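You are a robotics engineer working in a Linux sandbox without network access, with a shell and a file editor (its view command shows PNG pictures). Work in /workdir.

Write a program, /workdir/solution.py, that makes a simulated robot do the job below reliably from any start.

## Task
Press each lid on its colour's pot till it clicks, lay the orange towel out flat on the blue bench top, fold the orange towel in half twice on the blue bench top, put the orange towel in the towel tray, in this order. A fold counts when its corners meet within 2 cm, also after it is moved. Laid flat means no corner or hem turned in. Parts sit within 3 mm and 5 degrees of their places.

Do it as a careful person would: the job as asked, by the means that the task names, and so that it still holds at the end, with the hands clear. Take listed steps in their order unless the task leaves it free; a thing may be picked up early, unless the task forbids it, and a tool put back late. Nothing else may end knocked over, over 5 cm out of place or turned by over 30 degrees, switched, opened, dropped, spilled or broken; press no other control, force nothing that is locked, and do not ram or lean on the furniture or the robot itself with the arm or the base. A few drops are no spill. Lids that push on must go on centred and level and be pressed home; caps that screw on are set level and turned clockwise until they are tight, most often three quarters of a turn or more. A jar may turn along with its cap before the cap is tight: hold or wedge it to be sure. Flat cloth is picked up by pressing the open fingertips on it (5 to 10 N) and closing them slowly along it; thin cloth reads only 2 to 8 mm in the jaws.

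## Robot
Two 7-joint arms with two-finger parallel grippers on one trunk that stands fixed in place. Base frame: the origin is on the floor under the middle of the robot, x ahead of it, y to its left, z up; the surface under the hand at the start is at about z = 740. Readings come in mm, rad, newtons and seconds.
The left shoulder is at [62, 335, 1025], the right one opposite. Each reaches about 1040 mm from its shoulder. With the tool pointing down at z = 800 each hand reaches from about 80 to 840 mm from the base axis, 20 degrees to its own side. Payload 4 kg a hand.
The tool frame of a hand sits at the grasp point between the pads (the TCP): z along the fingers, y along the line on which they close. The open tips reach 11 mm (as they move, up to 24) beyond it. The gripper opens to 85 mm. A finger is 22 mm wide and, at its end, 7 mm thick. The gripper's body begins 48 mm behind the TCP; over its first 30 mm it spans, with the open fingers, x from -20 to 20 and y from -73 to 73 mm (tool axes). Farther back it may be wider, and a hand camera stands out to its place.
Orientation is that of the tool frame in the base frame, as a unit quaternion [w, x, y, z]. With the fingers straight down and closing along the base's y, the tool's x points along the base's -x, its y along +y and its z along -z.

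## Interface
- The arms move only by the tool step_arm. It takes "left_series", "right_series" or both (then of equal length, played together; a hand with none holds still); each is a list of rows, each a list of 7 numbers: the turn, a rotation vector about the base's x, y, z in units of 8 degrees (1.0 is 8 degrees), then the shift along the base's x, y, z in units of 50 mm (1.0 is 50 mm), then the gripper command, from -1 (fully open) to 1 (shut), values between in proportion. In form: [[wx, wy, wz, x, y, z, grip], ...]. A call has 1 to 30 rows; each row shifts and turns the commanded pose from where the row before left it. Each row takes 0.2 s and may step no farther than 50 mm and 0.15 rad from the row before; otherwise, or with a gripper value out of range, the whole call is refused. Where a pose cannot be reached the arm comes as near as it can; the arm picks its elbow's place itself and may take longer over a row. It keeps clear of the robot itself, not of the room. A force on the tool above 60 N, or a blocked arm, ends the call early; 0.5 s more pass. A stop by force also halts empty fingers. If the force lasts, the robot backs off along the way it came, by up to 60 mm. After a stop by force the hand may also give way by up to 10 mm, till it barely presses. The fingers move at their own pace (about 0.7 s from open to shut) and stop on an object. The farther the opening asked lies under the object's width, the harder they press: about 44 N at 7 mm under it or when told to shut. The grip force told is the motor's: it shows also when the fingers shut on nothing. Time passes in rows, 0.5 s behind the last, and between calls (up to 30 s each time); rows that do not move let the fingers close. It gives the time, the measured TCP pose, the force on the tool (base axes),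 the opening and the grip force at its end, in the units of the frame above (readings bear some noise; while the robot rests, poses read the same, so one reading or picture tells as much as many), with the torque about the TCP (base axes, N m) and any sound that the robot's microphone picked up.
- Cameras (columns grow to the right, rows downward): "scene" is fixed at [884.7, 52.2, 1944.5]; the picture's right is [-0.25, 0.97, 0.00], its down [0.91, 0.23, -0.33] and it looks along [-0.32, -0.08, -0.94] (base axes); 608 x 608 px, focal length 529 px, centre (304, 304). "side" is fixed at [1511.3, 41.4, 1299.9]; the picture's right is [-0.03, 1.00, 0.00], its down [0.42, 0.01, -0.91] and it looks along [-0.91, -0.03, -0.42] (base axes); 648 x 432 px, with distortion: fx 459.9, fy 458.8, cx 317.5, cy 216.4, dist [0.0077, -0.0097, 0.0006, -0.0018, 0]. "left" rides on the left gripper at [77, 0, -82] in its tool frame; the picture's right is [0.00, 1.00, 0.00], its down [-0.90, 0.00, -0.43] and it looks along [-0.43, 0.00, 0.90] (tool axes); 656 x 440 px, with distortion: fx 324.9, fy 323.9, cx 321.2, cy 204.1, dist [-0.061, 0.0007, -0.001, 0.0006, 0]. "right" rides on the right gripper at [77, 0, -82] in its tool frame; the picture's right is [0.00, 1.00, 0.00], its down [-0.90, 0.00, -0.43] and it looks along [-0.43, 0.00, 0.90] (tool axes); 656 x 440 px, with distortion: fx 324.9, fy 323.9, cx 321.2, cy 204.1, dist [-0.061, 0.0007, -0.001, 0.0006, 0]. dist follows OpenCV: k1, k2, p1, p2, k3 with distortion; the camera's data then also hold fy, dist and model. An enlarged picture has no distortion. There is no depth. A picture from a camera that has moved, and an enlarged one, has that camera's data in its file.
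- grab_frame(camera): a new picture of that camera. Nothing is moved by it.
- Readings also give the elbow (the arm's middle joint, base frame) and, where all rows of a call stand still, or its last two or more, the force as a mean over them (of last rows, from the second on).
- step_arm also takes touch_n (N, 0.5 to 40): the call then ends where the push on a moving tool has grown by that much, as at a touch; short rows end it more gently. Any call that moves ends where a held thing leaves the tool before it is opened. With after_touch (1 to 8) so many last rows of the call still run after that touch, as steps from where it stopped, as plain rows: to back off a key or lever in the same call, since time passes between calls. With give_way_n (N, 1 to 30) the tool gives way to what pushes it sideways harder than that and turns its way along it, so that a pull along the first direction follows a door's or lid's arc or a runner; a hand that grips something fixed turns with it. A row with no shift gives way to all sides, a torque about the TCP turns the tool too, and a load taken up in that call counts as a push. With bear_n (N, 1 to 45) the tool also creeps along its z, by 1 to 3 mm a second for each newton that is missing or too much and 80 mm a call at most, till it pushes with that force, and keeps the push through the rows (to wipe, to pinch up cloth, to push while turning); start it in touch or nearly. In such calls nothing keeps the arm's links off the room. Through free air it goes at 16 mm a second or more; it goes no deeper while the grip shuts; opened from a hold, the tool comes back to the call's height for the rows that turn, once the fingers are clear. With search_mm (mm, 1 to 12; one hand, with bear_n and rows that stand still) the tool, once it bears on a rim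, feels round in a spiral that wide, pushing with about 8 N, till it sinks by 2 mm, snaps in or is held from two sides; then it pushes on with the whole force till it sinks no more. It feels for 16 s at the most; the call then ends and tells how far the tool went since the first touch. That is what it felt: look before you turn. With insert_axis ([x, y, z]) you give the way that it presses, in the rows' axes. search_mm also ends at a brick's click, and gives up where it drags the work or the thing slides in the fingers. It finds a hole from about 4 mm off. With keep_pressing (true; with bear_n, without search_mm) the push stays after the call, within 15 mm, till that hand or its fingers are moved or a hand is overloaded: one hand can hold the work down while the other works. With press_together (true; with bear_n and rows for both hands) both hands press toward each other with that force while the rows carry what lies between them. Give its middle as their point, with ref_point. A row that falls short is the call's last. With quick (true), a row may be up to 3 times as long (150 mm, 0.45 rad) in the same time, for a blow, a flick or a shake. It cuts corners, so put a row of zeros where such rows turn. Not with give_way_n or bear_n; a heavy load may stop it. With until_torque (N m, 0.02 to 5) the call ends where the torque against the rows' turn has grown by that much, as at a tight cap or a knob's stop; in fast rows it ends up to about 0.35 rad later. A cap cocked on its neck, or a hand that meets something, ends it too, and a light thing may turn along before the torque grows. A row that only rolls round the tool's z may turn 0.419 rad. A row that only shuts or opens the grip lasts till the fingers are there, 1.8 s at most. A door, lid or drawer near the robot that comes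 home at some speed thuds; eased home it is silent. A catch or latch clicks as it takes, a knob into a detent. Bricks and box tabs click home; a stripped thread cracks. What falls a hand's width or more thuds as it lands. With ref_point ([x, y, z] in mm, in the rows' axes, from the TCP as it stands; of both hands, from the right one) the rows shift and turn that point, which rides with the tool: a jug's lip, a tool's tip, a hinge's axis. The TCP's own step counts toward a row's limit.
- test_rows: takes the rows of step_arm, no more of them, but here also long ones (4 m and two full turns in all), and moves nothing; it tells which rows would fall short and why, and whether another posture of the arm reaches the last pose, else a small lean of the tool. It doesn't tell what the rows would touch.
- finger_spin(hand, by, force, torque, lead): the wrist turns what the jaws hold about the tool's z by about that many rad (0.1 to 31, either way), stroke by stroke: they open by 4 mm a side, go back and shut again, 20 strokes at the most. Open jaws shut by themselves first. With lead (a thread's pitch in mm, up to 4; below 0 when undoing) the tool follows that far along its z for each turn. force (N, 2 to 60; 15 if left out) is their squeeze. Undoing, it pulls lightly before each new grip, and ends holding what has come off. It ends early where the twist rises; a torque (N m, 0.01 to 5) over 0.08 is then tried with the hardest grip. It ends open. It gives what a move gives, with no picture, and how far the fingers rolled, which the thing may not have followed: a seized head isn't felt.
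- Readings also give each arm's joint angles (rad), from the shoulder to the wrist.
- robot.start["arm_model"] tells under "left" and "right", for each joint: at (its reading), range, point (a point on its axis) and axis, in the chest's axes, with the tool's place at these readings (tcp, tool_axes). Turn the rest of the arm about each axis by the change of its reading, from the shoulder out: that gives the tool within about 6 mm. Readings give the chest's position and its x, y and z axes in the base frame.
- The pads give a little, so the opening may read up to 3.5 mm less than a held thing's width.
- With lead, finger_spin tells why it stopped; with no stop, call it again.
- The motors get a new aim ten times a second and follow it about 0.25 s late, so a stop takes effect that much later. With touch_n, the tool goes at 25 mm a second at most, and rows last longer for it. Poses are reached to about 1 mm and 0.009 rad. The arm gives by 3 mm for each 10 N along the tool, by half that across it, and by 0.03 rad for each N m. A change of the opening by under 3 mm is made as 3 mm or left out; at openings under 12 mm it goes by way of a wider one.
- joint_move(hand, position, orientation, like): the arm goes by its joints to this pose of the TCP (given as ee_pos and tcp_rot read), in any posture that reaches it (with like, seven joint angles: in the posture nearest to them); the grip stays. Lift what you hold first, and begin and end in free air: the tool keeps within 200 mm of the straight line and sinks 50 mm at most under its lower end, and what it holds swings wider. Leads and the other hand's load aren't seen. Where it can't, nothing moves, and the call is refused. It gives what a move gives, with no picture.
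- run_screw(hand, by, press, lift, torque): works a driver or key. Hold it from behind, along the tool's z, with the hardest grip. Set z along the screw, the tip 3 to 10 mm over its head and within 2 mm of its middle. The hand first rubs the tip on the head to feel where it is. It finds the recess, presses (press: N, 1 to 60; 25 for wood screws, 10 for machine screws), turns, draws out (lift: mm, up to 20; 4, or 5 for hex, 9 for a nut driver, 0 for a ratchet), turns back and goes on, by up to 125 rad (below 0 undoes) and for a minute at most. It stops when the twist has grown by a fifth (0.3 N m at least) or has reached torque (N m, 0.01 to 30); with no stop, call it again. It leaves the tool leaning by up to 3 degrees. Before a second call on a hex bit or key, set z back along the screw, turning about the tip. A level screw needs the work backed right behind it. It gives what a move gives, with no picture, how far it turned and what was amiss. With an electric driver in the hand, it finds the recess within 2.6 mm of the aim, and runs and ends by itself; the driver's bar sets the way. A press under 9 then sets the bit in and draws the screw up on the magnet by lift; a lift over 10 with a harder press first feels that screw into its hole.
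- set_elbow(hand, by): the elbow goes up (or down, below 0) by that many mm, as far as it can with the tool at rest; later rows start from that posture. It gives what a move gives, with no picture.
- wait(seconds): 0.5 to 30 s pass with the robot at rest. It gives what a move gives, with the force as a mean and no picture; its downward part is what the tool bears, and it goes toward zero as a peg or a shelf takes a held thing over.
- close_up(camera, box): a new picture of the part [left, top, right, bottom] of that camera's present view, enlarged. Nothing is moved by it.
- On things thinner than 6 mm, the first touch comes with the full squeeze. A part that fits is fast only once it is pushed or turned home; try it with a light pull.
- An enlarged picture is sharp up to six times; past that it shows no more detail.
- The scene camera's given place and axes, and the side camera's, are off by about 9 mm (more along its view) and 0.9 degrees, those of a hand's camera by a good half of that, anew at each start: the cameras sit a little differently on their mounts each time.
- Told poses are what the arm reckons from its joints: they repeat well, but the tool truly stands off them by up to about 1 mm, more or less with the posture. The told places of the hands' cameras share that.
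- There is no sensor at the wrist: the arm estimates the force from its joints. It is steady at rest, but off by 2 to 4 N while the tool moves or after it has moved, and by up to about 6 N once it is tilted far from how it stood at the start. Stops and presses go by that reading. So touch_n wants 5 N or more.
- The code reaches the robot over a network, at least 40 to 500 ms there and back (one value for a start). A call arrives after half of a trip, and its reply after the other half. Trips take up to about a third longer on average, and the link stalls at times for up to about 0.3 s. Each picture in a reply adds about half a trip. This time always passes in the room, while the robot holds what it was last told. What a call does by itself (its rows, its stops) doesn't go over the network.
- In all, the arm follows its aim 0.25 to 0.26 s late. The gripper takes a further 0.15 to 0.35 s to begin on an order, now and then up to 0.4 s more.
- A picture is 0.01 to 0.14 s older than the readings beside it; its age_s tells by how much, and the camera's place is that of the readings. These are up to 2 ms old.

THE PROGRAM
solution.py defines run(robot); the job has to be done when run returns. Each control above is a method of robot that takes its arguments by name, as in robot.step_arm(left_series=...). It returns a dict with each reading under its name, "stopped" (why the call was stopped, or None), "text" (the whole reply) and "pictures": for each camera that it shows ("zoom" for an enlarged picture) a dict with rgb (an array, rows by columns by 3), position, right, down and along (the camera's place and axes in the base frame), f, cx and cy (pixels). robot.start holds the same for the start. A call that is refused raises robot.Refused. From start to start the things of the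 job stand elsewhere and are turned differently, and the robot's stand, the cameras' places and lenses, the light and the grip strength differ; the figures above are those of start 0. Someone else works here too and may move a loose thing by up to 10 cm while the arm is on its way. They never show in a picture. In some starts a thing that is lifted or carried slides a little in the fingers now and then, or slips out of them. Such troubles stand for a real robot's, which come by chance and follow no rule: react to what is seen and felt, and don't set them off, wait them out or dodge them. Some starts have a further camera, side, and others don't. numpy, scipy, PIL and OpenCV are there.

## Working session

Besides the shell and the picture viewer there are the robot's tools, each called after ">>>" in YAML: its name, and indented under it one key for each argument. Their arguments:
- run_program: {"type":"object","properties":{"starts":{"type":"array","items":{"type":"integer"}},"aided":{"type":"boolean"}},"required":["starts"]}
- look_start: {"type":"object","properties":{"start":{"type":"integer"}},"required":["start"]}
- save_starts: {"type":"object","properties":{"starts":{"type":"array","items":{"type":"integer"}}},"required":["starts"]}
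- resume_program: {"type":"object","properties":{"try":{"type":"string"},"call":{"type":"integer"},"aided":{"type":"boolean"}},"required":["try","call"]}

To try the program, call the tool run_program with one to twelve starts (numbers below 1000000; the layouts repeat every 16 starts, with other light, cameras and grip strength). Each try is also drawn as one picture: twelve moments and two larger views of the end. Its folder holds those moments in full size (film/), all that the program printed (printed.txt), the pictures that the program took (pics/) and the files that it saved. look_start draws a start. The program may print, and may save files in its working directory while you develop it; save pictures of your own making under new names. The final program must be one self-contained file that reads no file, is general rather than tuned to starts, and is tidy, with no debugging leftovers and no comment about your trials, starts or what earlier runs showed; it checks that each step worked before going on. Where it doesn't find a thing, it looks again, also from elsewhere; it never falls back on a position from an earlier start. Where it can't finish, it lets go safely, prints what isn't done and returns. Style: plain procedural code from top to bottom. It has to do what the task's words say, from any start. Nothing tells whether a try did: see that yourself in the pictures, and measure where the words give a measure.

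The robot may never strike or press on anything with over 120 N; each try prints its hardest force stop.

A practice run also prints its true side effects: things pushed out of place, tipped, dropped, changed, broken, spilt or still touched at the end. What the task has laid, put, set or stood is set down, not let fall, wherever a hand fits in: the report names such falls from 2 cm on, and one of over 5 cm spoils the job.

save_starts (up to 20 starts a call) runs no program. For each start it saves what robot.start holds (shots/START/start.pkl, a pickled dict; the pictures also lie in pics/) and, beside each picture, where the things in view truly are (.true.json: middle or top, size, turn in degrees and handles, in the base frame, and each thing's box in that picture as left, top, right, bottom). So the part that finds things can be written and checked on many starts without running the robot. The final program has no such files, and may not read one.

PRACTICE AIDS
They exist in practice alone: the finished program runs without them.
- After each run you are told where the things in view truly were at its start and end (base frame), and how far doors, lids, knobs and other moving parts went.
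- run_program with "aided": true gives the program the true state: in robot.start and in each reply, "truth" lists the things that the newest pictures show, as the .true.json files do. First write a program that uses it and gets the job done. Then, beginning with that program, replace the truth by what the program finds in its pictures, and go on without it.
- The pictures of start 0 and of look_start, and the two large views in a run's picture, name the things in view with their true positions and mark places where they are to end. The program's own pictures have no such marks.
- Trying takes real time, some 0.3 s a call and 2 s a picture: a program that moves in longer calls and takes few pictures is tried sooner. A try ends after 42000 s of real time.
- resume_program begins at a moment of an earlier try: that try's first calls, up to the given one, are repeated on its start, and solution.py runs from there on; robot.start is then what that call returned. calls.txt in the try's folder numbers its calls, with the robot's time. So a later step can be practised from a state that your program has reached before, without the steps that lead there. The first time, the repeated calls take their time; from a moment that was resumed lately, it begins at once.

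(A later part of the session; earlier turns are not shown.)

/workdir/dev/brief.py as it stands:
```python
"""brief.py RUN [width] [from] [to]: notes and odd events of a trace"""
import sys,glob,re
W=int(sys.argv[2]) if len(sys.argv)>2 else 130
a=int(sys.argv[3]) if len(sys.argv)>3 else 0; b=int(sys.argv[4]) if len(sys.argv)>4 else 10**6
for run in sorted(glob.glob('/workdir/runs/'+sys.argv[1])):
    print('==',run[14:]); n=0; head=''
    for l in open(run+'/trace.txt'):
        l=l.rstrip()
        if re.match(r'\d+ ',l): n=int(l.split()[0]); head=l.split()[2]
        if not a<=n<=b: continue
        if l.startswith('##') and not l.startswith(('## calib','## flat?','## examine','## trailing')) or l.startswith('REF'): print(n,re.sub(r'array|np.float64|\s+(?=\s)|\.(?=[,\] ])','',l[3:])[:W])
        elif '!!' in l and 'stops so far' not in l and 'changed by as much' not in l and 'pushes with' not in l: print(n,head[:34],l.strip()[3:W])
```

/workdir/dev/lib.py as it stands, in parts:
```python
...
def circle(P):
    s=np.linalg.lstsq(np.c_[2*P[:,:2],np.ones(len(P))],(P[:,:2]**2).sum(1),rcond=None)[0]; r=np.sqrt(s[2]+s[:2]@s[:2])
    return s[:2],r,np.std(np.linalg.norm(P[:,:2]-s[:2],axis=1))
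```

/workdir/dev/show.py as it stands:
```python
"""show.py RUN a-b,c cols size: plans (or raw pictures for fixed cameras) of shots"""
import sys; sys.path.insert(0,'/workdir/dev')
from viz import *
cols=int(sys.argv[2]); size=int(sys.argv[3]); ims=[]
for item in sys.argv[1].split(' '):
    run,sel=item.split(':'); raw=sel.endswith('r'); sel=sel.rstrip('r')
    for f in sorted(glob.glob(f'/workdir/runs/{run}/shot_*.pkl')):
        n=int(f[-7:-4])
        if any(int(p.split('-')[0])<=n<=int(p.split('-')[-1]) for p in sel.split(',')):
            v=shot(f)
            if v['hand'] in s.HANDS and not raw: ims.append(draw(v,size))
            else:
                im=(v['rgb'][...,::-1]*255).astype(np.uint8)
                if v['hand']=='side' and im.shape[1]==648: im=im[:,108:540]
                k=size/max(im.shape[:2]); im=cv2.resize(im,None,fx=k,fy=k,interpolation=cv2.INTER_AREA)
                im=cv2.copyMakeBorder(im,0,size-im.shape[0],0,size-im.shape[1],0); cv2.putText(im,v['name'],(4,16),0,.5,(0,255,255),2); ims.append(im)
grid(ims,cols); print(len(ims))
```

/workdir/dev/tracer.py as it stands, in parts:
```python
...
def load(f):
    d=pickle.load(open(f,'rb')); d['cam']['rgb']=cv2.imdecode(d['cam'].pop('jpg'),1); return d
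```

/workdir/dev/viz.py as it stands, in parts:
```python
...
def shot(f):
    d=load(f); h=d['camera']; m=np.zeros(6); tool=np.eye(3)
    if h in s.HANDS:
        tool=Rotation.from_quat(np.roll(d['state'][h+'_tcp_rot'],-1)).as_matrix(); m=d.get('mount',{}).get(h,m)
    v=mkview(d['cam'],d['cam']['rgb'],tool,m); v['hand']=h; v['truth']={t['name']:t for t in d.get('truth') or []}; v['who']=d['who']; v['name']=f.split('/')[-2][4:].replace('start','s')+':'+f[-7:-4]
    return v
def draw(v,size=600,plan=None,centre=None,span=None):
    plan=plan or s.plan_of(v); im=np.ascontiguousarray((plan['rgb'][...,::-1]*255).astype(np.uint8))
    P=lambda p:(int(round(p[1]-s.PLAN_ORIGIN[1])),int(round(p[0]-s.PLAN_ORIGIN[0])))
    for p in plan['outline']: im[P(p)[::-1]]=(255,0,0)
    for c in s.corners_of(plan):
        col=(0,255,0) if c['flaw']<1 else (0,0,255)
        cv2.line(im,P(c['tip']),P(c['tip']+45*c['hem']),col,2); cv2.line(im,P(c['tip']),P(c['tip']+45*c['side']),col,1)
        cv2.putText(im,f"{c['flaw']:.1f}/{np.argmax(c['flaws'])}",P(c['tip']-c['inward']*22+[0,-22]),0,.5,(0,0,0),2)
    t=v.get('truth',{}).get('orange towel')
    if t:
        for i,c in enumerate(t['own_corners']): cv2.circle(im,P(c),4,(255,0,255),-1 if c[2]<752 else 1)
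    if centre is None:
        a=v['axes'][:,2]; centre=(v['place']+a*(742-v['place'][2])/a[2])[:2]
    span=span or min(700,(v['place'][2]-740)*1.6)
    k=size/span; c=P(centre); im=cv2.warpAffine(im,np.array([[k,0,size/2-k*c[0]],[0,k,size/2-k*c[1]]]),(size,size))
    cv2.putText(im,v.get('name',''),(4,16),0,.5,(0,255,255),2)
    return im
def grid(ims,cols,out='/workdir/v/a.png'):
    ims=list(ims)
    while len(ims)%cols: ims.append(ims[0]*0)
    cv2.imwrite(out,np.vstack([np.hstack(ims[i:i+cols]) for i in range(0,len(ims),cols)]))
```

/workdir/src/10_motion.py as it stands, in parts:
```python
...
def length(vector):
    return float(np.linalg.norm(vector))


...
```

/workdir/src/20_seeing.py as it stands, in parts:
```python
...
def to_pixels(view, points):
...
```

>>> run_program:
  starts: [0,1,2,3,4,5,6,8]
  aided: true

```text
start 0: the program ran to its end; ended at 477 s after 194 calls; force stops 0; side effects: none; picture: runs/012_start0/film.png
truly, at the start (base frame, mm): red pot lid middle [600.0, -494.0, 746.0], turned -144.0 degrees; yellow pot lid middle [489.0, -548.0, 746.0], turned -126.0 degrees; green pot lid middle [332.0, -488.0, 746.0], turned 11.0 degrees; purple pot lid middle [433.0, -651.0, 746.0], turned 5.0 degrees; orange towel middle [563.0, -28.0, 757.0], its own corners [[536.0, -58.0, 741.0], [634.0, -135.0, 743.0], [642.0, -44.0, 741.0], [527.0, 131.0, 741.0]], 31% lying open; blue bench top top [680.0, -100.0, 740.0], turned -90.0 degrees; tray top [636.0, 304.0, 744.0], turned -97.0 degrees; towel tray middle [636.0, 304.0, 757.0], turned -97.0 degrees
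truly, at the end (base frame, mm): red pot lid middle [600.0, -494.0, 746.0], turned -144.0 degrees; yellow pot lid middle [489.0, -548.0, 746.0], turned -126.0 degrees; green pot lid middle [332.0, -488.0, 746.0], turned 11.0 degrees; purple pot lid middle [433.0, -651.0, 746.0], turned 5.0 degrees; orange towel middle [568.0, -121.0, 742.0], its own corners [[354.0, -251.0, 741.0], [371.0, 16.0, 755.0], [784.0, 18.0, 750.0], [750.0, -231.0, 762.0]], 97% lying open; blue bench top top [680.0, -100.0, 740.0], turned -90.0 degrees; tray top [636.0, 304.0, 744.0], turned -97.0 degrees; towel tray middle [636.0, 304.0, 757.0], turned -97.0 degrees

start 1: the program ran to its end; ended at 197 s after 75 calls; force stops 0; side effects: cu towel is still touched; picture: runs/012_start1/film.png
truly, at the start (base frame, mm): red pot lid middle [498.0, -451.0, 746.0], turned -143.0 degrees; yellow pot lid middle [761.0, -437.0, 746.0], turned 164.0 degrees; green pot lid middle [372.0, -310.0, 746.0], turned 126.0 degrees; purple pot lid middle [460.0, -354.0, 746.0], turned -104.0 degrees; orange towel middle [543.0, 25.0, 758.0], its own corners [[528.0, -24.0, 741.0], [603.0, -65.0, 762.0], [643.0, 60.0, 741.0], [446.0, 154.0, 741.0]], 26% lying open; blue bench top top [680.0, 50.0, 740.0], turned -90.0 degrees; tray top [537.0, 434.0, 744.0], turned -109.0 degrees; towel tray middle [537.0, 434.0, 757.0], turned -109.0 degrees
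truly, at the end (base frame, mm): red pot lid middle [498.0, -451.0, 746.0], turned -143.0 degrees; yellow pot lid middle [761.0, -437.0, 746.0], turned 164.0 degrees; green pot lid middle [372.0, -310.0, 746.0], turned 126.0 degrees; purple pot lid middle [460.0, -354.0, 746.0], turned -104.0 degrees; orange towel middle [576.0, -78.0, 836.0], its own corners [[788.0, -69.0, 771.0], [783.0, -99.0, 778.0], [363.0, -84.0, 770.0], [365.0, -55.0, 776.0]], 10% lying open; blue bench top top [680.0, 50.0, 740.0], turned -90.0 degrees; tray top [537.0, 434.0, 744.0], turned -109.0 degrees

start 2: the program ran to its end; ended at 328 s after 127 calls; force stops 0; side effects: none; picture: runs/012_start2/film.png
truly, at the start (base frame, mm): red pot lid middle [431.0, -436.0, 746.0], turned 5.0 degrees; yellow pot lid middle [819.0, -179.0, 746.0], turned 13.0 degrees; green pot lid middle [610.0, -366.0, 746.0], turned -86.0 degrees; purple pot lid middle [599.0, -488.0, 746.0], turned 81.0 degrees; orange towel middle [607.0, 52.0, 758.0], its own corners [[592.0, 24.0, 741.0], [704.0, -25.0, 754.0], [681.0, 62.0, 744.0], [508.0, 205.0, 741.0]], 30% lying open; blue bench top top [680.0, 50.0, 740.0], turned -90.0 degrees; tray top [600.0, 435.0, 744.0], turned -78.0 degrees
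truly, at the end (base frame, mm): red pot lid middle [431.0, -436.0, 746.0], turned 5.0 degrees; yellow pot lid middle [819.0, -179.0, 746.0], turned 13.0 degrees; green pot lid middle [610.0, -366.0, 746.0], turned -86.0 degrees; purple pot lid middle [599.0, -488.0, 746.0], turned 81.0 degrees; orange towel middle [441.0, 42.0, 750.0], its own corners [[447.0, -166.0, 745.0], [551.0, -105.0, 758.0], [384.0, 233.0, 754.0], [440.0, 180.0, 753.0]], 39% lying open; blue bench top top [680.0, 50.0, 740.0], turned -90.0 degrees; tray top [600.0, 435.0, 744.0], turned -78.0 degrees; towel tray middle [600.0, 435.0, 757.0], turned -78.0 degrees

start 3: the program ran to its end; ended at 368 s after 149 calls; force stops 0; side effects: none; picture: runs/012_start3/film.png
truly, at the start (base frame, mm): red pot lid middle [631.0, -178.0, 746.0], turned 45.0 degrees; yellow pot lid middle [507.0, -486.0, 746.0], turned -10.0 degrees; green pot lid middle [360.0, -393.0, 746.0], turned 75.0 degrees; purple pot lid middle [351.0, -485.0, 746.0], turned -122.0 degrees; orange towel middle [548.0, 20.0, 758.0], its own corners [[542.0, 2.0, 741.0], [555.0, -84.0, 748.0], [647.0, -23.0, 767.0], [589.0, 148.0, 741.0]], 25% lying open; blue bench top top [580.0, 50.0, 740.0], turned -90.0 degrees; tray top [439.0, 381.0, 744.0], turned -79.0 degrees; towel tray middle [439.0, 381.0, 757.0], turned -79.0 degrees
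truly, at the end (base frame, mm): red pot lid middle [631.0, -178.0, 746.0], turned 45.0 degrees; yellow pot lid middle [507.0, -486.0, 746.0], turned -10.0 degrees; green pot lid middle [360.0, -393.0, 746.0], turned 75.0 degrees; purple pot lid middle [351.0, -485.0, 746.0], turned -122.0 degrees; orange towel middle [476.0, 31.0, 742.0], its own corners [[263.0, 175.0, 756.0], [267.0, -112.0, 755.0], [693.0, -111.0, 741.0], [635.0, 129.0, 744.0]], 97% lying open; blue bench top top [580.0, 50.0, 740.0], turned -90.0 degrees; tray top [439.0, 381.0, 744.0], turned -79.0 degrees; towel tray middle [439.0, 381.0, 757.0], turned -79.0 degrees

start 4: the program ran to its end; ended at 388 s after 160 calls; force stops 0; side effects: none; picture: runs/012_start4/film.png
truly, at the start (base frame, mm): red pot lid middle [694.0, -304.0, 746.0], turned -39.0 degrees; yellow pot lid middle [335.0, -465.0, 746.0], turned -63.0 degrees; green pot lid middle [338.0, -373.0, 746.0], turned -167.0 degrees; purple pot lid middle [452.0, -411.0, 746.0], turned 47.0 degrees; orange towel middle [583.0, -15.0, 757.0], its own corners [[570.0, -38.0, 741.0], [593.0, -122.0, 756.0], [676.0, -27.0, 741.0], [590.0, 126.0, 741.0]], 28% lying open; blue bench top top [630.0, 0.0, 740.0], turned -90.0 degrees; tray top [594.0, 427.0, 744.0], turned -110.0 degrees; towel tray middle [594.0, 427.0, 757.0], turned -110.0 degrees
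truly, at the end (base frame, mm): red pot lid middle [694.0, -304.0, 746.0], turned -39.0 degrees; yellow pot lid middle [335.0, -465.0, 746.0], turned -63.0 degrees; green pot lid middle [338.0, -373.0, 746.0], turned -167.0 degrees; purple pot lid middle [452.0, -411.0, 746.0], turned 47.0 degrees; orange towel middle [550.0, -26.0, 741.0], its own corners [[743.0, 149.0, 741.0], [724.0, -101.0, 741.0], [360.0, -203.0, 741.0], [322.0, 76.0, 756.0]], 98% lying open; blue bench top top [630.0, 0.0, 740.0], turned -90.0 degrees; tray top [594.0, 427.0, 744.0], turned -110.0 degrees; towel tray middle [594.0, 427.0, 757.0], turned -110.0 degrees

start 5: the program ran to its end; ended at 434 s after 183 calls; force stops 0; side effects: none; picture: runs/012_start5/film.png
truly, at the start (base frame, mm): red pot lid middle [565.0, -431.0, 746.0], turned -174.0 degrees; yellow pot lid middle [342.0, -514.0, 746.0], turned -98.0 degrees; green pot lid middle [631.0, -531.0, 746.0], turned -125.0 degrees; purple pot lid middle [438.0, -500.0, 746.0], turned -137.0 degrees; orange towel middle [502.0, -14.0, 757.0], its own corners [[492.0, -43.0, 741.0], [533.0, -120.0, 751.0], [621.0, -6.0, 741.0], [462.0, 133.0, 741.0]], 28% lying open; blue bench top top [630.0, -50.0, 740.0], turned -90.0 degrees; tray top [523.0, 333.0, 744.0], turned -70.0 degrees; towel tray middle [523.0, 333.0, 757.0], turned -70.0 degrees
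truly, at the end (base frame, mm): red pot lid middle [565.0, -431.0, 746.0], turned -174.0 degrees; yellow pot lid middle [342.0, -514.0, 746.0], turned -98.0 degrees; green pot lid middle [631.0, -531.0, 746.0], turned -125.0 degrees; purple pot lid middle [438.0, -500.0, 746.0], turned -137.0 degrees; orange towel middle [554.0, -66.0, 743.0], its own corners [[388.0, -189.0, 743.0], [438.0, 62.0, 742.0], [721.0, 54.0, 741.0], [738.0, -228.0, 742.0]], 83% lying open; blue bench top top [630.0, -50.0, 740.0], turned -90.0 degrees; tray top [523.0, 333.0, 744.0], turned -70.0 degrees; towel tray middle [523.0, 333.0, 757.0], turned -70.0 degrees

start 6: the program ran to its end; ended at 535 s after 218 calls; force stops 0; side effects: none; picture: runs/012_start6/film.png
truly, at the start (base frame, mm): red pot lid middle [733.0, -423.0, 746.0], turned -67.0 degrees; yellow pot lid middle [546.0, -400.0, 746.0], turned -9.0 degrees; green pot lid middle [559.0, -503.0, 746.0], turned 49.0 degrees; purple pot lid middle [451.0, -428.0, 746.0], turned -126.0 degrees; orange towel middle [578.0, -1.0, 758.0], its own corners [[554.0, -37.0, 741.0], [601.0, -111.0, 757.0], [671.0, 5.0, 741.0], [549.0, 113.0, 741.0]], 24% lying open; blue bench top top [630.0, 0.0, 740.0], turned -90.0 degrees; tray top [552.0, 352.0, 744.0], turned -79.0 degrees; towel tray middle [552.0, 352.0, 757.0], turned -79.0 degrees
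truly, at the end (base frame, mm): red pot lid middle [733.0, -423.0, 746.0], turned -67.0 degrees; yellow pot lid middle [546.0, -400.0, 746.0], turned -9.0 degrees; green pot lid middle [559.0, -503.0, 746.0], turned 49.0 degrees; purple pot lid middle [451.0, -428.0, 746.0], turned -126.0 degrees; orange towel middle [386.0, -23.0, 730.0], its own corners [[538.0, 118.0, 741.0], [558.0, -121.0, 741.0], [250.0, -141.0, 642.0], [226.0, 104.0, 661.0]], 65% lying open; blue bench top top [630.0, 0.0, 740.0], turned -90.0 degrees; tray top [552.0, 352.0, 744.0], turned -79.0 degrees; towel tray middle [552.0, 352.0, 757.0], turned -79.0 degrees

start 8: the program ran to its end; ended at 475 s after 189 calls; force stops 0; side effects: none; picture: runs/012_start8/film.png
truly, at the start (base frame, mm): red pot lid middle [741.0, -435.0, 746.0], turned 127.0 degrees; yellow pot lid middle [644.0, -541.0, 746.0], turned 89.0 degrees; green pot lid middle [291.0, -541.0, 746.0], turned 87.0 degrees; purple pot lid middle [446.0, -523.0, 746.0], turned 172.0 degrees; orange towel middle [520.0, -45.0, 757.0], its own corners [[506.0, -64.0, 741.0], [517.0, -148.0, 755.0], [611.0, -63.0, 741.0], [531.0, 110.0, 741.0]], 26% lying open; blue bench top top [580.0, -100.0, 740.0], turned -90.0 degrees; tray top [529.0, 254.0, 744.0], turned -66.0 degrees; towel tray middle [529.0, 254.0, 757.0], turned -66.0 degrees
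truly, at the end (base frame, mm): red pot lid middle [741.0, -435.0, 746.0], turned 127.0 degrees; yellow pot lid middle [644.0, -541.0, 746.0], turned 89.0 degrees; green pot lid middle [291.0, -541.0, 746.0], turned 87.0 degrees; purple pot lid middle [446.0, -523.0, 746.0], turned 172.0 degrees; orange towel middle [479.0, -138.0, 742.0], its own corners [[693.0, -286.0, 752.0], [675.0, -13.0, 741.0], [268.0, 10.0, 741.0], [261.0, -271.0, 742.0]], 99% lying open; blue bench top top [580.0, -100.0, 740.0], turned -90.0 degrees; tray top [529.0, 254.0, 744.0], turned -66.0 degrees; towel tray middle [529.0, 254.0, 757.0], turned -66.0 degrees
```

```bash
cd /workdir && python3 dev/brief.py '012_*' 150
```

```text
== 012_start0
8 ACTION triangle
15 pinched left [537 108] w 2.8 g 5.2 lean 0
27 pinched right [ 538 -150] w 2.8 g 9.3 lean 0
29 taut True 372 [-0.3 -5.1 0.8] [-0.1 4.7 0.2]
39 peaks left [425 65] [(([663, 82]), 0.5, (0.99), 238), (([ 636, -226]), 1.2, (0.38), 360), (([ 411, -327]), 1.5, (-0.12), 392), (([ 498, -338]), 1.5, (
46 pinched right [644 66] w 1.0 g 1.7 lean 1
55 pinched right [646 77] w 1.0 g 2.3 lean 12
64 pinched right [644 88] w 2.4 g 5.0 lean 8
66 carry<hoist<lay_from_hem left hand out of reach, approached as far as the arm can: row 8 (row 8: the arm would meet the other arm; short by 8.0 mm and 0.122 rad)
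66 LOST
76 ACTION triangle
83 pinched left [721 -28] w 2.8 g 9.4 lean 10
95 pinched right [ 489 -147] w 2.8 g 43.3 lean 1
97 taut False 386 [ 0.3 -6.7 1.8] [-1.4 4.4 0.7]
107 peaks left [426 81] [(([598, -24]), 0.7, (0.94), 202), (([ 544, -147]), 0.9, (-0.24), 257), (([ 403, -282]), 1.2, (0.43), 364), (([351, 33]), 1.5, (-0
117 ACTION triangle
125 pinched right [574 -21] w 2.4 g 8.7 lean 0
137 pinched left [560 -2] w 5.2 g 11.4 lean 0
139 taut False 389 [ 1.1 -1.8 2.2] [0.2 3.3 1.1]
149 peaks right [ 425 -276] [(([ 631, -192]), 0.5, (0.99), 223), (([ 368, -230]), 1.5, (0.81), 73), (([ 352, -136]), 1.5, (0.69), 158), (([461, 100]), 1.6
156 pinched left [ 607 -185] w 3.1 g 5.4 lean 22
159 taut False 229 [ 0.4 -1.2 -0.8] [0.6 3.1 0 ]
169 ACTION draw
179 ACTION ('hem', [(([369, 23]), 1.0), (([ 355, -257]), 0.5)])
187 pinched right [ 376 -237] w 2.1 g 0.9 lean 0
188 LOST
== 012_start1
5 ACTION triangle
12 pinched left [462 135] w 2.9 g 7.3 lean 1
24 pinched right [536 -11] w 4.3 g 36.9 lean 1
26 taut False 386 [-0.6 -5.2 0.8] [-0.3 6.5 -1.4]
36 peaks left [426 229] [(([649, 155]), 0.5, (0.99), 236), (([ 452, -152]), 1.2, (0.45), 383), (([374, 98]), 1.5, (0.57), 142), (([358, 189]), 1.5, (0.76
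43 pinched right [625 148] w 3.6 g 11.7 lean 20
46 taut False 230 [-0.7 -1.7 -0.2] [0.4 1.4 0.7]
56 ACTION draw
66 sides [284 291 428 430] area 0.995
67 REPORT flat hems 284 284 sides 423 424 diag 518 502 top 760.0 open 1.0 [[790, 174, 741], [787, -110, 760], [363, -119, 748], [367, 165, 757]]
72 pinched left [383 23] w 2.9 g 5.7 lean 0
72 pinched right [773 29] w 3.6 g 11.4 lean 19
75 carry<fold_pair<folds left hand out of reach, approached as far as the arm can: row 6 (row 6: the arm would meet the other arm; short by 6.0 mm and 0.0 rad)
75 LOST fold
== 012_start2
8 ACTION ('hem', [(([714, 72]), 1.2), (([513, 201]), 0.4)])
15 pinched left [524 187] w 2.8 g 6.1 lean 1
23 pinched right [691 84] w 2.4 g 11.0 lean 14
26 taut True 189 [ 1.1 -5.1 -0.7] [-0.1 2.6 -1.3]
36 ACTION draw
46 ACTION ('hem', [(([787, 172]), 0.5), (([794, -96]), 2.0)])
54 pinched right [773 -78] w 2.8 g 5.3 lean 11
62 pinched left [784 152] w 1.8 g 2.0 lean 9
63 LOST
73 ACTION triangle
81 pinched right [575 -47] w 1.8 g 1.9 lean 1
82 carry<take_lowest_corner stopped in row 3 (right hand): the held thing left the tool; the commanded pose is now the measured one
82 LOST
91 ACTION triangle
99 pinched right [573 -57] w 3.1 g 7.2 lean 1
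111 pinched left [633 23] w 3.8 g 25.1 lean 0
113 taut False 381 [-0.4 -5.9 0.3] [ 0.8 4.4 -0.2]
123 peaks right [ 426 -138] [(([ 566, -103]), 1.2, (0.95), 144), (([393, -60]), 1.2, (0.56), 84), (([ 405, -173]), 1.3, (0.8), 41), (([ 558, -113]), 1.3, 
== 012_start3
5 ACTION triangle
12 pinched left [585 139] w 3.9 g 7.8 lean 0
24 pinched right [418 -37] w 4.3 g 11.0 lean 0
26 taut True 359 [-0.3 -4.3 -2.1] [-2.2 8 -1.2]
36 peaks left [325 206] [(([550, 194]), 0.6, (0.98), 225), (([282, 79]), 1.5, (0.52), 134), (([259, 216]), 1.5, (0.85), 66), (([266, 166]), 1.9, (0.71), 
43 pinched right [530 182] w 1.2 g 1.5 lean 1
52 pinched right [532 193] w 3.5 g 10.1 lean 2
55 taut False 222 [ 0.6 -7.2 -3.6] [ 1.4 9.4 -0.3]
65 ACTION ('hem', [(([586, -92]), 0.5), (([538, 137]), 0.5)])
72 pinched left [529 116] w 1.2 g 41.8 lean 1
81 pinched left [536 116] w 2.3 g 10.3 lean 0
89 pinched right [568 -76] w 2.7 g 4.2 lean 0
92 taut False 224 [ 0.1 -6.4 -0.6] [ 2.5 6 -1.8]
102 ACTION draw
112 sides [290 291 326 367] area 0.845
112 ACTION ('hem', [(([369, 206]), 0.3), (([327, -82]), 0.6)])
114 travel<look<take_corner right hand out of reach, approached as far as the arm can: row 12 (row 12: the arm would meet the robot's body; short by 21.0 mm and 0.017 rad)
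115 USED joint_move it found no way there; nothing moved
121 pinched right [351 -66] w 7.0 g 22.3 lean 0
129 pinched left [370 183] w 3.1 g 14.0 lean 1
132 taut False 231 [-1.9 1.9 -2.2] [1 2.6 0.5]
142 ACTION draw
== 012_start4
5 ACTION triangle
12 pinched left [594 120] w 6.4 g 9.1 lean 0
24 pinched right [499 -96] w 4.0 g 4.0 lean 1
26 taut False 389 [ 0.1 -0.8 -0.4] [1 0.2 0.6]
36 peaks left [375 181] [(([581, 105]), 0.6, (0.99), 219), (([309, 55]), 1.2, (-0.81), 143), (([ 398, -223]), 1.9, (0.84), 405), (([306, 155]), 1.9, (0.9
43 pinched right [557 98] w 1.5 g 1.4 lean 0
52 pinched right [563 109] w 0.0 g 18.7 lean 0
61 pinched right [568 120] w 0.0 g 18.8 lean 1
70 pinched right [570 132] w 0.0 g 18.8 lean 0
79 ACTION ('hem', [(([596, 150]), 0.7), (([380, 234]), 2.0)])
86 pinched left [390 217] w 3.3 g 4.7 lean 0
94 pinched right [571 152] w 1.5 g 1.7 lean 0
103 pinched right [578 156] w 2.9 g 3.6 lean 4
106 taut True 182 [-0.5 -5.8 0.6] [2.9 5 0.2]
116 ACTION draw
126 ACTION ('hem', [(([ 370, -211]), 0.7), (([365, 78]), 2.0)])
133 pinched left [382 64] w 4.4 g 3.4 lean 0
141 pinched right [ 374 -178] w 3.3 g 3.8 lean 0
144 taut False 226 [-1.1 -4.6 0.2] [ 0.3 1.6 -0.9]
154 ACTION draw
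== 012_start5
8 ACTION triangle
16 pinched right [448 -68] w 3.9 g 34.8 lean 0
28 pinched left [499 -65] w 3.1 g 6.2 lean 1
30 taut True 349 [-0.6 -4.8 0 ] [ 0.8 2.4 -2.5]
40 peaks right [ 375 -230] [(([ 592, -199]), 0.5, (0.92), 220), (([381, 127]), 1.2, (0.79), 357), (([ 316, -118]), 1.5, (-0.75), 126), (([ 437, -295]), 1
47 pinched left [ 569 -194] w 2.7 g 9.2 lean 10
50 taut False 231 [-0.6 -1.4 -0.3] [1 1.8 0.3]
60 ACTION triangle
68 pinched right [ 465 -237] w 3.1 g 5.4 lean 0
80 pinched left [463 57] w 3.1 g 8.6 lean 0
82 taut False 390 [-1.2 -1.6 0.1] [ 1 2.6 -1.2]
92 peaks right [ 376 -250] [(([ 608, -160]), 0.6, (0.99), 249), (([534, 58]), 1.2, (0.1), 347), (([410, 154]), 1.5, (0.83), 406), (([ 365, -286]), 1.6, (
99 pinched left [ 585 -152] w 1.2 g 1.1 lean 4
108 pinched left [ 588 -164] w 1.6 g 34.6 lean 8
117 pinched left [ 589 -174] w 2.0 g 34.8 lean 14
120 taut False 228 [ 1.2 -5 1 ] [0 3.8 0.3]
130 ACTION draw
140 ACTION ('hem', [(([ 744, -219]), 0.4), (([742, 64]), 0.7)])
147 pinched left [722 48] w 2.7 g 7.2 lean 5
155 pinched right [ 738 -192] w 0.8 g 1.8 lean 0
164 pinched right [ 745 -192] w 2.7 g 5.8 lean 1
167 taut False 221 [ -0.3 -10.8 -0.5] [ 1.1 10.3 -1.7]
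177 ACTION draw
== 012_start6
8 ACTION triangle
19 pinched right [660 -7] w 10.5 g 25.0 lean 1
31 pinched left [498 -9] w 7.6 g 11.6 lean 0
33 taut False 385 [-1 -5.3 -1.8] [-1.1 5.9 0.7]
43 peaks right [ 376 -206] [(([466, 115]), 0.4, (-0.32), 333), (([478, -49]), 0.6, (1.0), 186), (([ 412, -161]), 1.4, (-0.15), 57), (([403, 184]), 1.5, (
51 sides [ 48 165 184 372] area 0.302
51 ACTION triangle
58 pinched left [441 111] w 3.2 g 2.8 lean 0
70 pinched right [558 -89] w 4.3 g 4.9 lean 0
72 taut False 388 [ 0.7 -1 -0.1] [-0.6 2.7 0.6]
82 peaks left [375 182] [(([528, 81]), 0.4, (1.0), 184), (([338, 211]), 1.7, (0.99), 47), (([ 338, -132]), 2.2, (0.99), 316), (([ 419, -242]), 2.4, (0.87
89 sides [ 66 186 333 438] area 0.34
89 ACTION triangle
96 pinched left [504 75] w 0.0 g 20.5 lean 1
105 pinched left [514 75] w 0.0 g 20.0 lean 0
114 pinched left [528 76] w 1.1 g 24.5 lean 1
123 pinched left [532 74] w 0.0 g 20.3 lean 0
133 pinched right [ 423 -205] w 4.1 g 25.1 lean 0
145 pinched left [431 -42] w 4.9 g 3.2 lean 0
147 taut True 351 [ 0.9 -5.3 -1.7] [-0.2 5 1.9]
157 peaks right [ 374 -189] [(([321, -85]), 1.4, (0.62), 116), (([524, 176]), 1.5, (0.36), 394), (([383, 184]), 1.5, (0.03), 373), (([587, 102]), 1.8, (0.
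165 ACTION ('hem', [(([299, 172]), 1.0), (([550, 172]), 2.0)])
173 pinched right [532 157] w 3.2 g 3.0 lean 0
181 pinched left [333 175] w 5.1 g 2.7 lean 0
184 taut True 176 [ 1.9 -6.8 -0.7] [-0.3 5.8 3.7]
194 ACTION ('hem', [(([ 634, -149]), 1.0), (([599, 76]), 2.0)])
201 pinched left [589 53] w 3.5 g 3.7 lean 0
209 pinched right [ 619 -121] w 4.9 g 4.5 lean 1
212 taut True 163 [ 1.4 -7.5 -1.1] [1.3 5.7 2.2]
== 012_start8
9 sides [120 129 192 217] area 0.253
9 ACTION triangle
17 pinched right [456 -86] w 4.1 g 8.1 lean 0
29 pinched left [ 455 -151] w 7.8 g 15.6 lean 1
31 taut True 356 [-1.1 -6 -0.4] [-0.2 4.5 -0.5]
41 peaks right [ 325 -301] [(([ 555, -229]), 0.4, (0.92), 241), (([375, 36]), 1.3, (0.99), 340), (([ 264, -306]), 1.4, (0.9), 61), (([ 266, -244]), 1.5, 
48 pinched left [ 532 -228] w 2.2 g 39.8 lean 8
51 taut False 229 [-0.1 -1 1 ] [ 0.8 0.1 -0.1]
61 ACTION triangle
68 pinched right [ 442 -304] w 3.0 g 8.4 lean 0
80 pinched left [417 -49] w 3.3 g 4.3 lean 1
82 taut False 391 [-0.2 -1.7 -0.5] [ 0.2 1 -1.8]
92 peaks right [ 324 -319] [(([543, -60]), 0.5, (-0.05), 339), (([ 510, -176]), 0.6, (0.98), 235), (([ 257, -319]), 1.2, (0.72), 68), (([380, 79]), 1.2, 
99 pinched left [ 486 -176] w 1.5 g 0.9 lean 1
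108 pinched left [ 493 -185] w 0.0 g 32.3 lean 1
117 pinched left [ 501 -194] w 1.1 g 1.2 lean 1
126 pinched left [ 504 -201] w 3.0 g 5.0 lean 0
129 taut False 224 [-0.1 -9.4 0.3] [ 0.9 8.2 -1.8]
139 ACTION draw
149 ACTION ('hem', [(([ 287, -260]), 1.0), (([280, 9]), 0.6)])
157 pinched left [298 -10] w 3.0 g 5.3 lean 1
159 travel<look<take_corner right hand out of reach, approached as far as the arm can: row 5 (row 5: joint 4 at its end (1 is at the shoulder); short by 16.0 mm and 0.07 rad)
160 USED joint_move it found no way there; nothing moved
163 travel<pinch right hand out of reach, approached as far as the arm can: row 1 (row 1: joint 3, 4 at its end (1 is at the shoulder); short by 23.0 mm and 0.052 r
169 pinched right [ 295 -218] w 3.7 g 6.5 lean 0
172 taut True 195 [-1.6 -7.7 0.4] [ 1.2 6.9 -1.7]
182 ACTION draw
```

```bash
cd /workdir && for s in 0 1 2 3 4 5 6 8; do echo s$s $(ls runs/012_start$s/shot_* | sed 's/.*shot_//;s/.pkl//' | tr '\n' ' '); done; python3 dev/show.py '012_start0:169,179,194 012_start1:56,66 012_start2:36,46 012_start3:65,102,112,142 012_start4:116,126,154 012_start5:60,130,140,177 012_start8:61,139,149,182' 5 380
```

```text
s0 005 008 011 020 023 032 039 042 051 060 076 079 088 091 100 107 114 117 121 130 133 142 149 152 162 169 179 183
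s1 005 008 017 020 029 036 039 049 056 066 067
s2 005 008 011 019 029 036 046 050 058 073 077 091 095 104 107 116 123
s3 005 008 017 020 029 036 039 048 058 065 068 077 085 095 102 112 117 125 135 142
s4 005 008 017 020 029 036 039 048 057 066 079 082 090 099 109 116 126 129 137 147 154
s5 005 008 012 021 024 033 040 043 053 060 064 073 076 085 092 095 104 113 123 130 140 143 151 160 170 177
s6 005 008 012 015 024 027 036 043 051 054 063 066 075 082 089 092 101 110 119 129 138 141 150 157 165 169 177 187 194 197 205 215
s8 005 009 013 022 025 034 041 044 054 061 064 073 076 085 092 095 104 113 122 132 139 149 153 162 175 182
21
```

View /workdir/v/a.png

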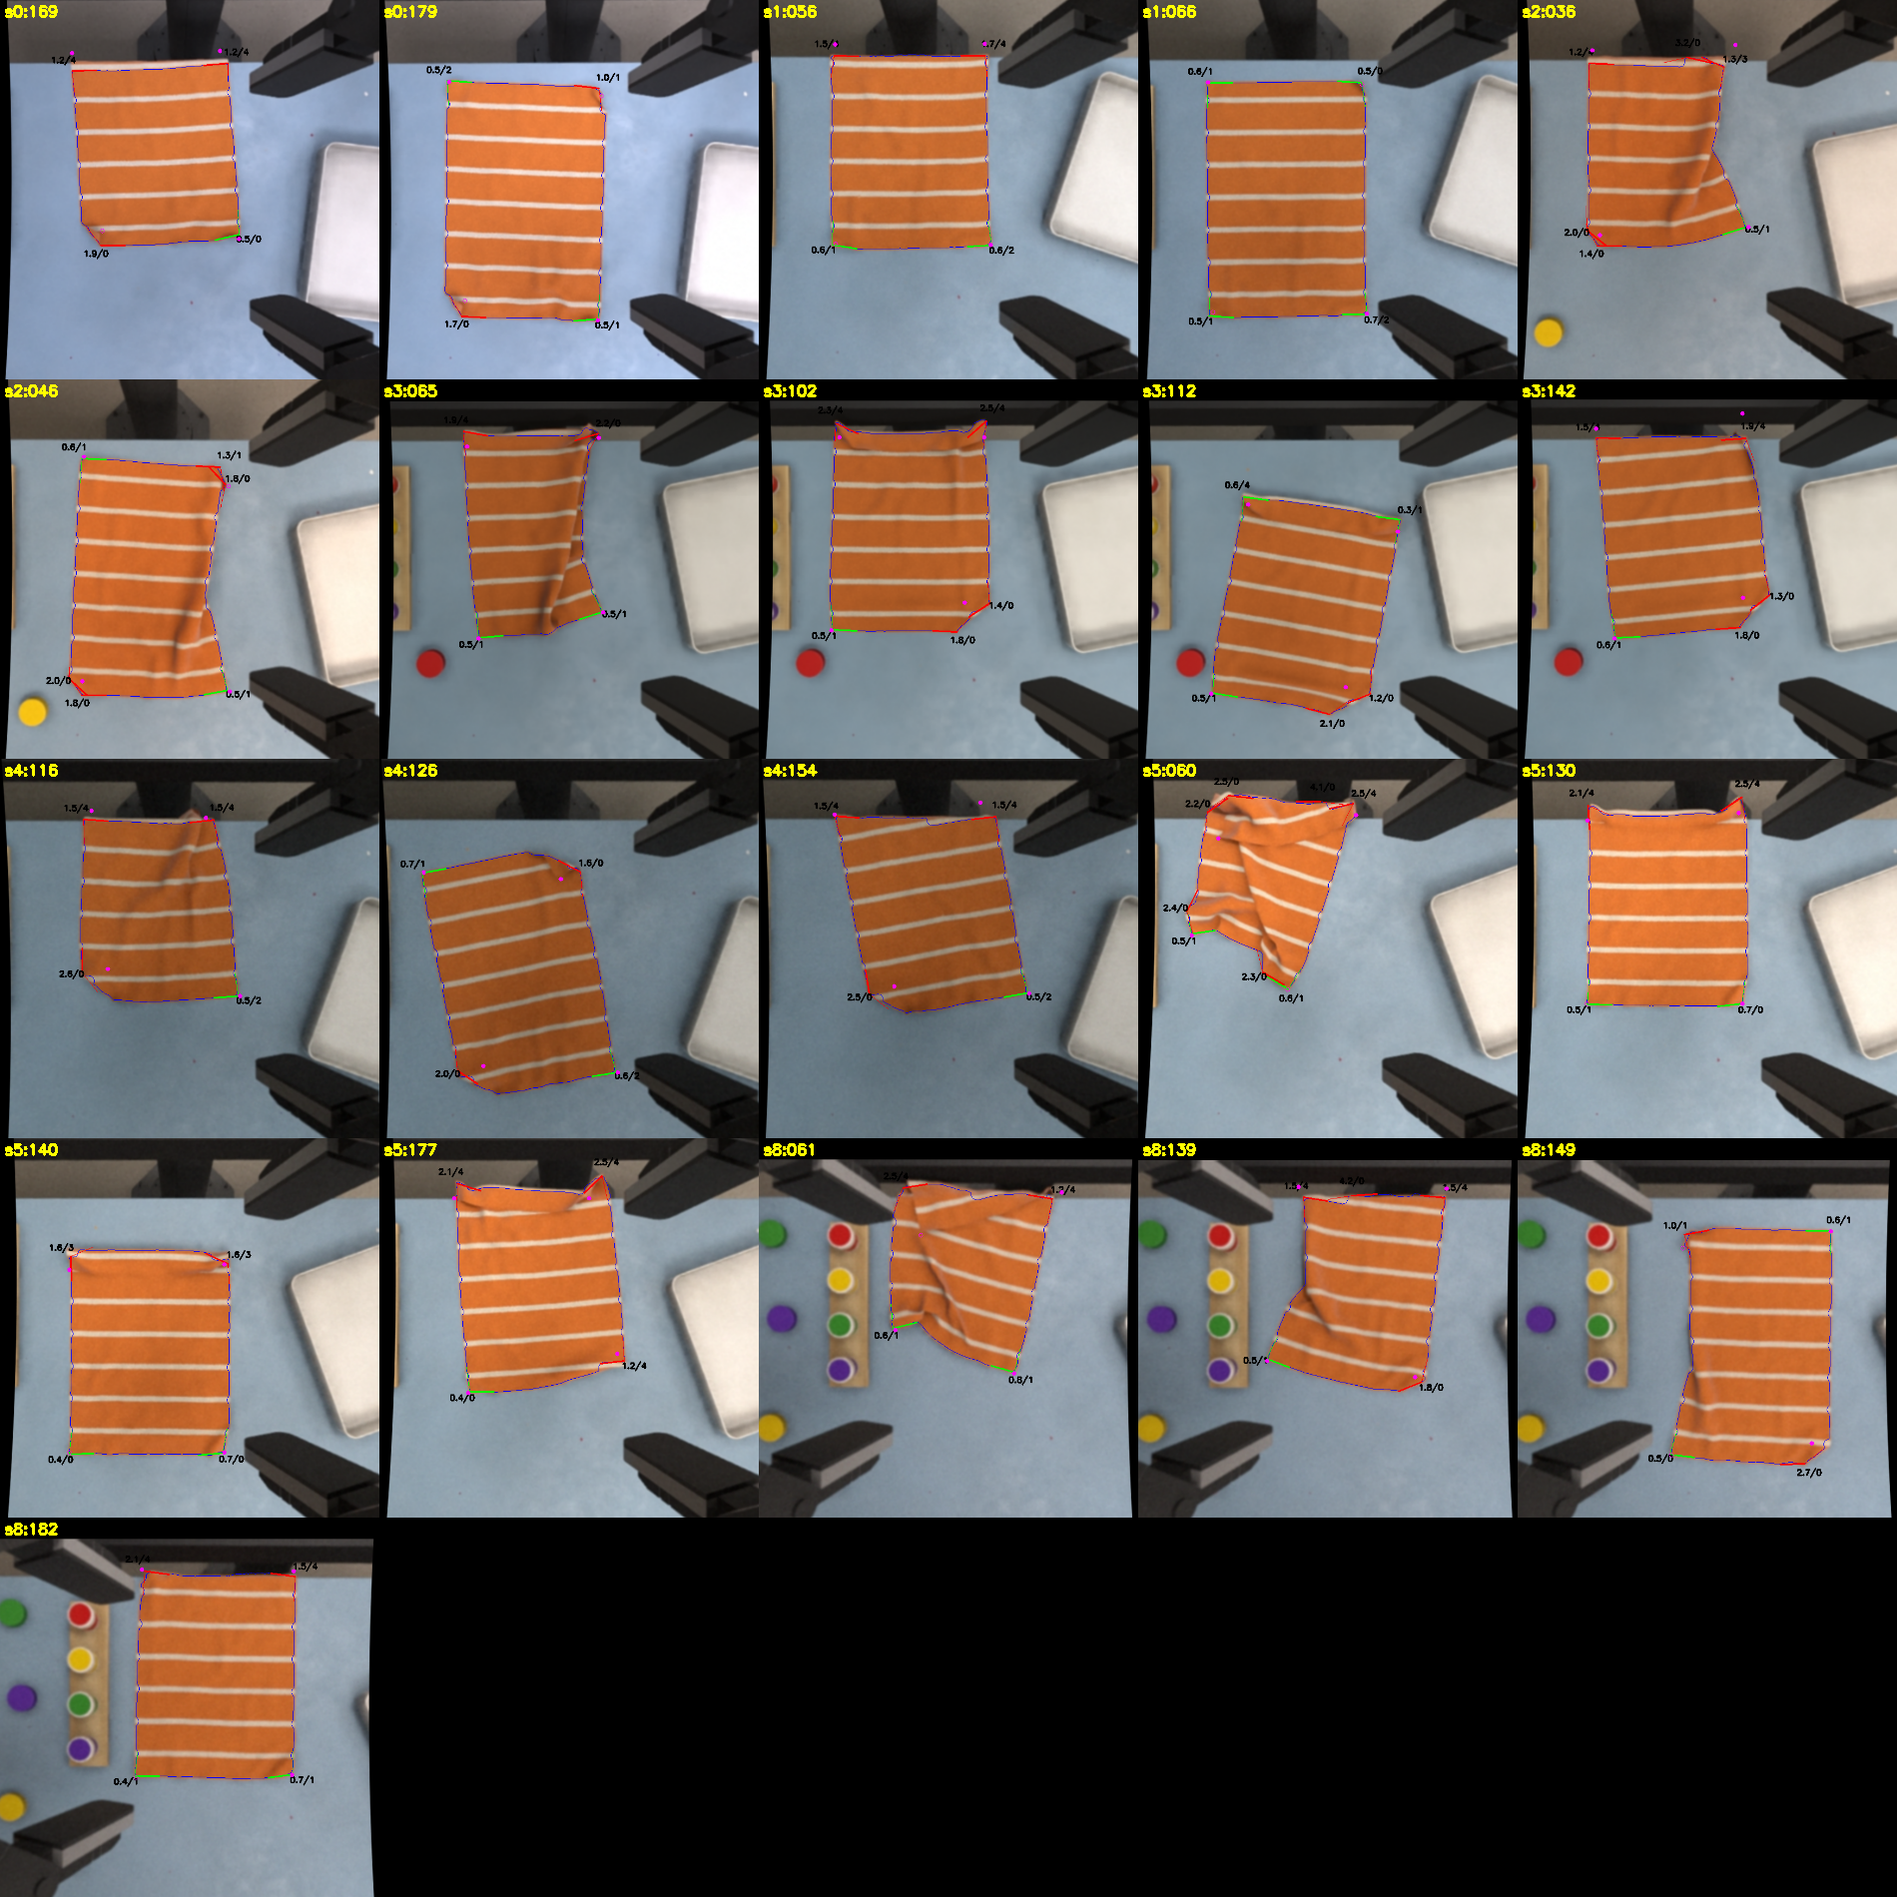

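```bash
cd /workdir && cat > dev/zoom.py <<'E'
"""zoom.py 'RUN:n:x,y ...' cols size span: raw crops round a place"""
import sys; sys.path.insert(0,'/workdir/dev')
from viz import *
cols=int(sys.argv[2]); size=int(sys.argv[3]); span=float(sys.argv[4]); ims=[]
for item in sys.argv[1].split(' '):
    run,n,pl=item.split(':'); v=shot(f'/workdir/runs/{run}/shot_{int(n):03d}.pkl'); d=load(f'/workdir/runs/{run}/shot_{int(n):03d}.pkl')
    t=v['truth'].get('orange towel')
    p=np.array(t['own_corners'][int(pl)],float) if ',' not in pl else np.array([*map(float,pl.split(',')),742][:3])
    c=s.to_pixels(v,p)[0]; r=span/2*v['lens'][0,0]/s.length(p-v['place']); k=size/2/r
    im=cv2.warpAffine(np.ascontiguousarray(d['cam']['rgb'][...,::-1]),np.array([[k,0,size/2-k*c[0]],[0,k,size/2-k*c[1]]]),(size,size),flags=cv2.INTER_CUBIC)
    cv2.circle(im,(size//2,size//2),3,(255,0,255),1)
    cv2.putText(im,v['name']+' '+str(np.round(p).astype(int)),(4,16),0,.5,(0,255,255),2); ims.append(im)
grid(ims,cols)
E
grep -n "towel \[" runs/012_start3/trace.txt | cut -c1-140 | tail -32; python3 dev/show.py '012_start3:58,95,135r 012_start4:109,147r 012_start5:123,170r 012_start1:49,67r' 3 560
```

```text
239:     towel [[533, 90, 745], [587, -92, 741], [234, -113, 744], [219, 129, 727]] open=0.67 top=781.0
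242:     towel [[532, 90, 745], [587, -92, 741], [234, -113, 744], [219, 129, 727]] open=0.67 top=781.0
249:     towel [[532, 89, 746], [587, -92, 741], [234, -113, 744], [219, 129, 727]] open=0.67 top=781.0
255:     towel [[532, 89, 746], [588, -94, 740], [234, -113, 744], [219, 129, 727]] open=0.68 top=781.0
258:     towel [[532, 89, 746], [574, -80, 740], [249, -124, 743], [217, 114, 739]] open=0.69 top=782.0
263:     towel [[532, 90, 770], [571, -81, 752], [249, -124, 743], [217, 114, 739]] open=0.69 top=793.0
267:     towel [[459, 110, 1180], [458, -100, 1174], [367, -104, 799], [371, 118, 813]] open=0.17 top=1199.0
271:     towel [[458, 120, 1179], [457, -111, 1172], [391, -113, 786], [405, 136, 798]] open=0.13 top=1192.0
276:     towel [[459, 120, 1179], [458, -110, 1173], [385, -109, 786], [397, 131, 800]] open=0.14 top=1192.0
280:     towel [[671, 119, 1168], [672, -109, 1160], [633, -118, 768], [592, 113, 786]] open=0.12 top=1188.0
285:     towel [[210, 120, 754], [208, -112, 748], [574, -140, 741], [523, 105, 744]] open=0.83 top=767.0
289:     towel [[217, 141, 742], [217, -126, 742], [573, -141, 741], [522, 105, 745]] open=0.84 top=763.0
313:     towel [[217, 141, 742], [218, -126, 742], [573, -140, 741], [521, 105, 741]] open=0.84 top=763.0
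317:     towel [[391, 202, 743], [341, -74, 743], [692, -138, 741], [679, 106, 741]] open=0.85 top=770.0
321:     towel [[391, 202, 743], [341, -74, 743], [690, -142, 741], [678, 106, 742]] open=0.86 top=770.0
348:     towel [[392, 201, 743], [339, -68, 743], [690, -142, 741], [678, 106, 742]] open=0.86 top=767.0
352:     towel [[392, 201, 743], [349, -72, 745], [690, -142, 741], [678, 106, 742]] open=0.87 top=765.0
355:     towel [[381, 194, 743], [346, -62, 754], [681, -149, 741], [671, 101, 746]] open=0.86 top=764.0
359:     towel [[381, 194, 743], [362, -41, 764], [680, -149, 741], [671, 101, 746]] open=0.84 top=776.0
373:     towel [[392, 191, 749], [362, -41, 764], [680, -149, 741], [671, 101, 746]] open=0.84 top=776.0
376:     towel [[378, 195, 742], [362, -41, 764], [673, -138, 741], [660, 109, 745]] open=0.8 top=774.0
381:     towel [[377, 195, 763], [362, -41, 789], [673, -138, 741], [659, 110, 745]] open=0.81 top=793.0
385:     towel [[475, 116, 1184], [454, -105, 1193], [479, -107, 791], [443, 157, 809]] open=0.1 top=1202.0
389:     towel [[474, 122, 1184], [455, -112, 1194], [437, -92, 772], [453, 176, 811]] open=0.07 top=1202.0
394:     towel [[475, 121, 1184], [454, -112, 1193], [433, -90, 771], [458, 177, 810]] open=0.07 top=1202.0
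398:     towel [[686, 123, 1176], [664, -112, 1180], [639, -84, 754], [646, 181, 801]] open=0.08 top=1192.0
403:     towel [[224, 122, 756], [204, -110, 768], [590, -95, 741], [515, 142, 744]] open=0.87 top=774.0
407:     towel [[169, 144, 687], [202, -129, 689], [590, -95, 741], [515, 142, 744]] open=0.86 top=755.0
411:     towel [[175, 141, 682], [201, -129, 689], [590, -95, 741], [515, 142, 744]] open=0.84 top=755.0
414:     towel [[175, 141, 682], [203, -129, 688], [590, -95, 741], [515, 142, 744]] open=0.84 top=755.0
436:     towel [[264, 176, 756], [267, -112, 756], [694, -109, 741], [635, 129, 743]] open=0.97 top=757.0
440:     towel [[263, 175, 756], [267, -112, 755], [693, -111, 741], [635, 129, 744]] open=0.97 top=756.0
9
```

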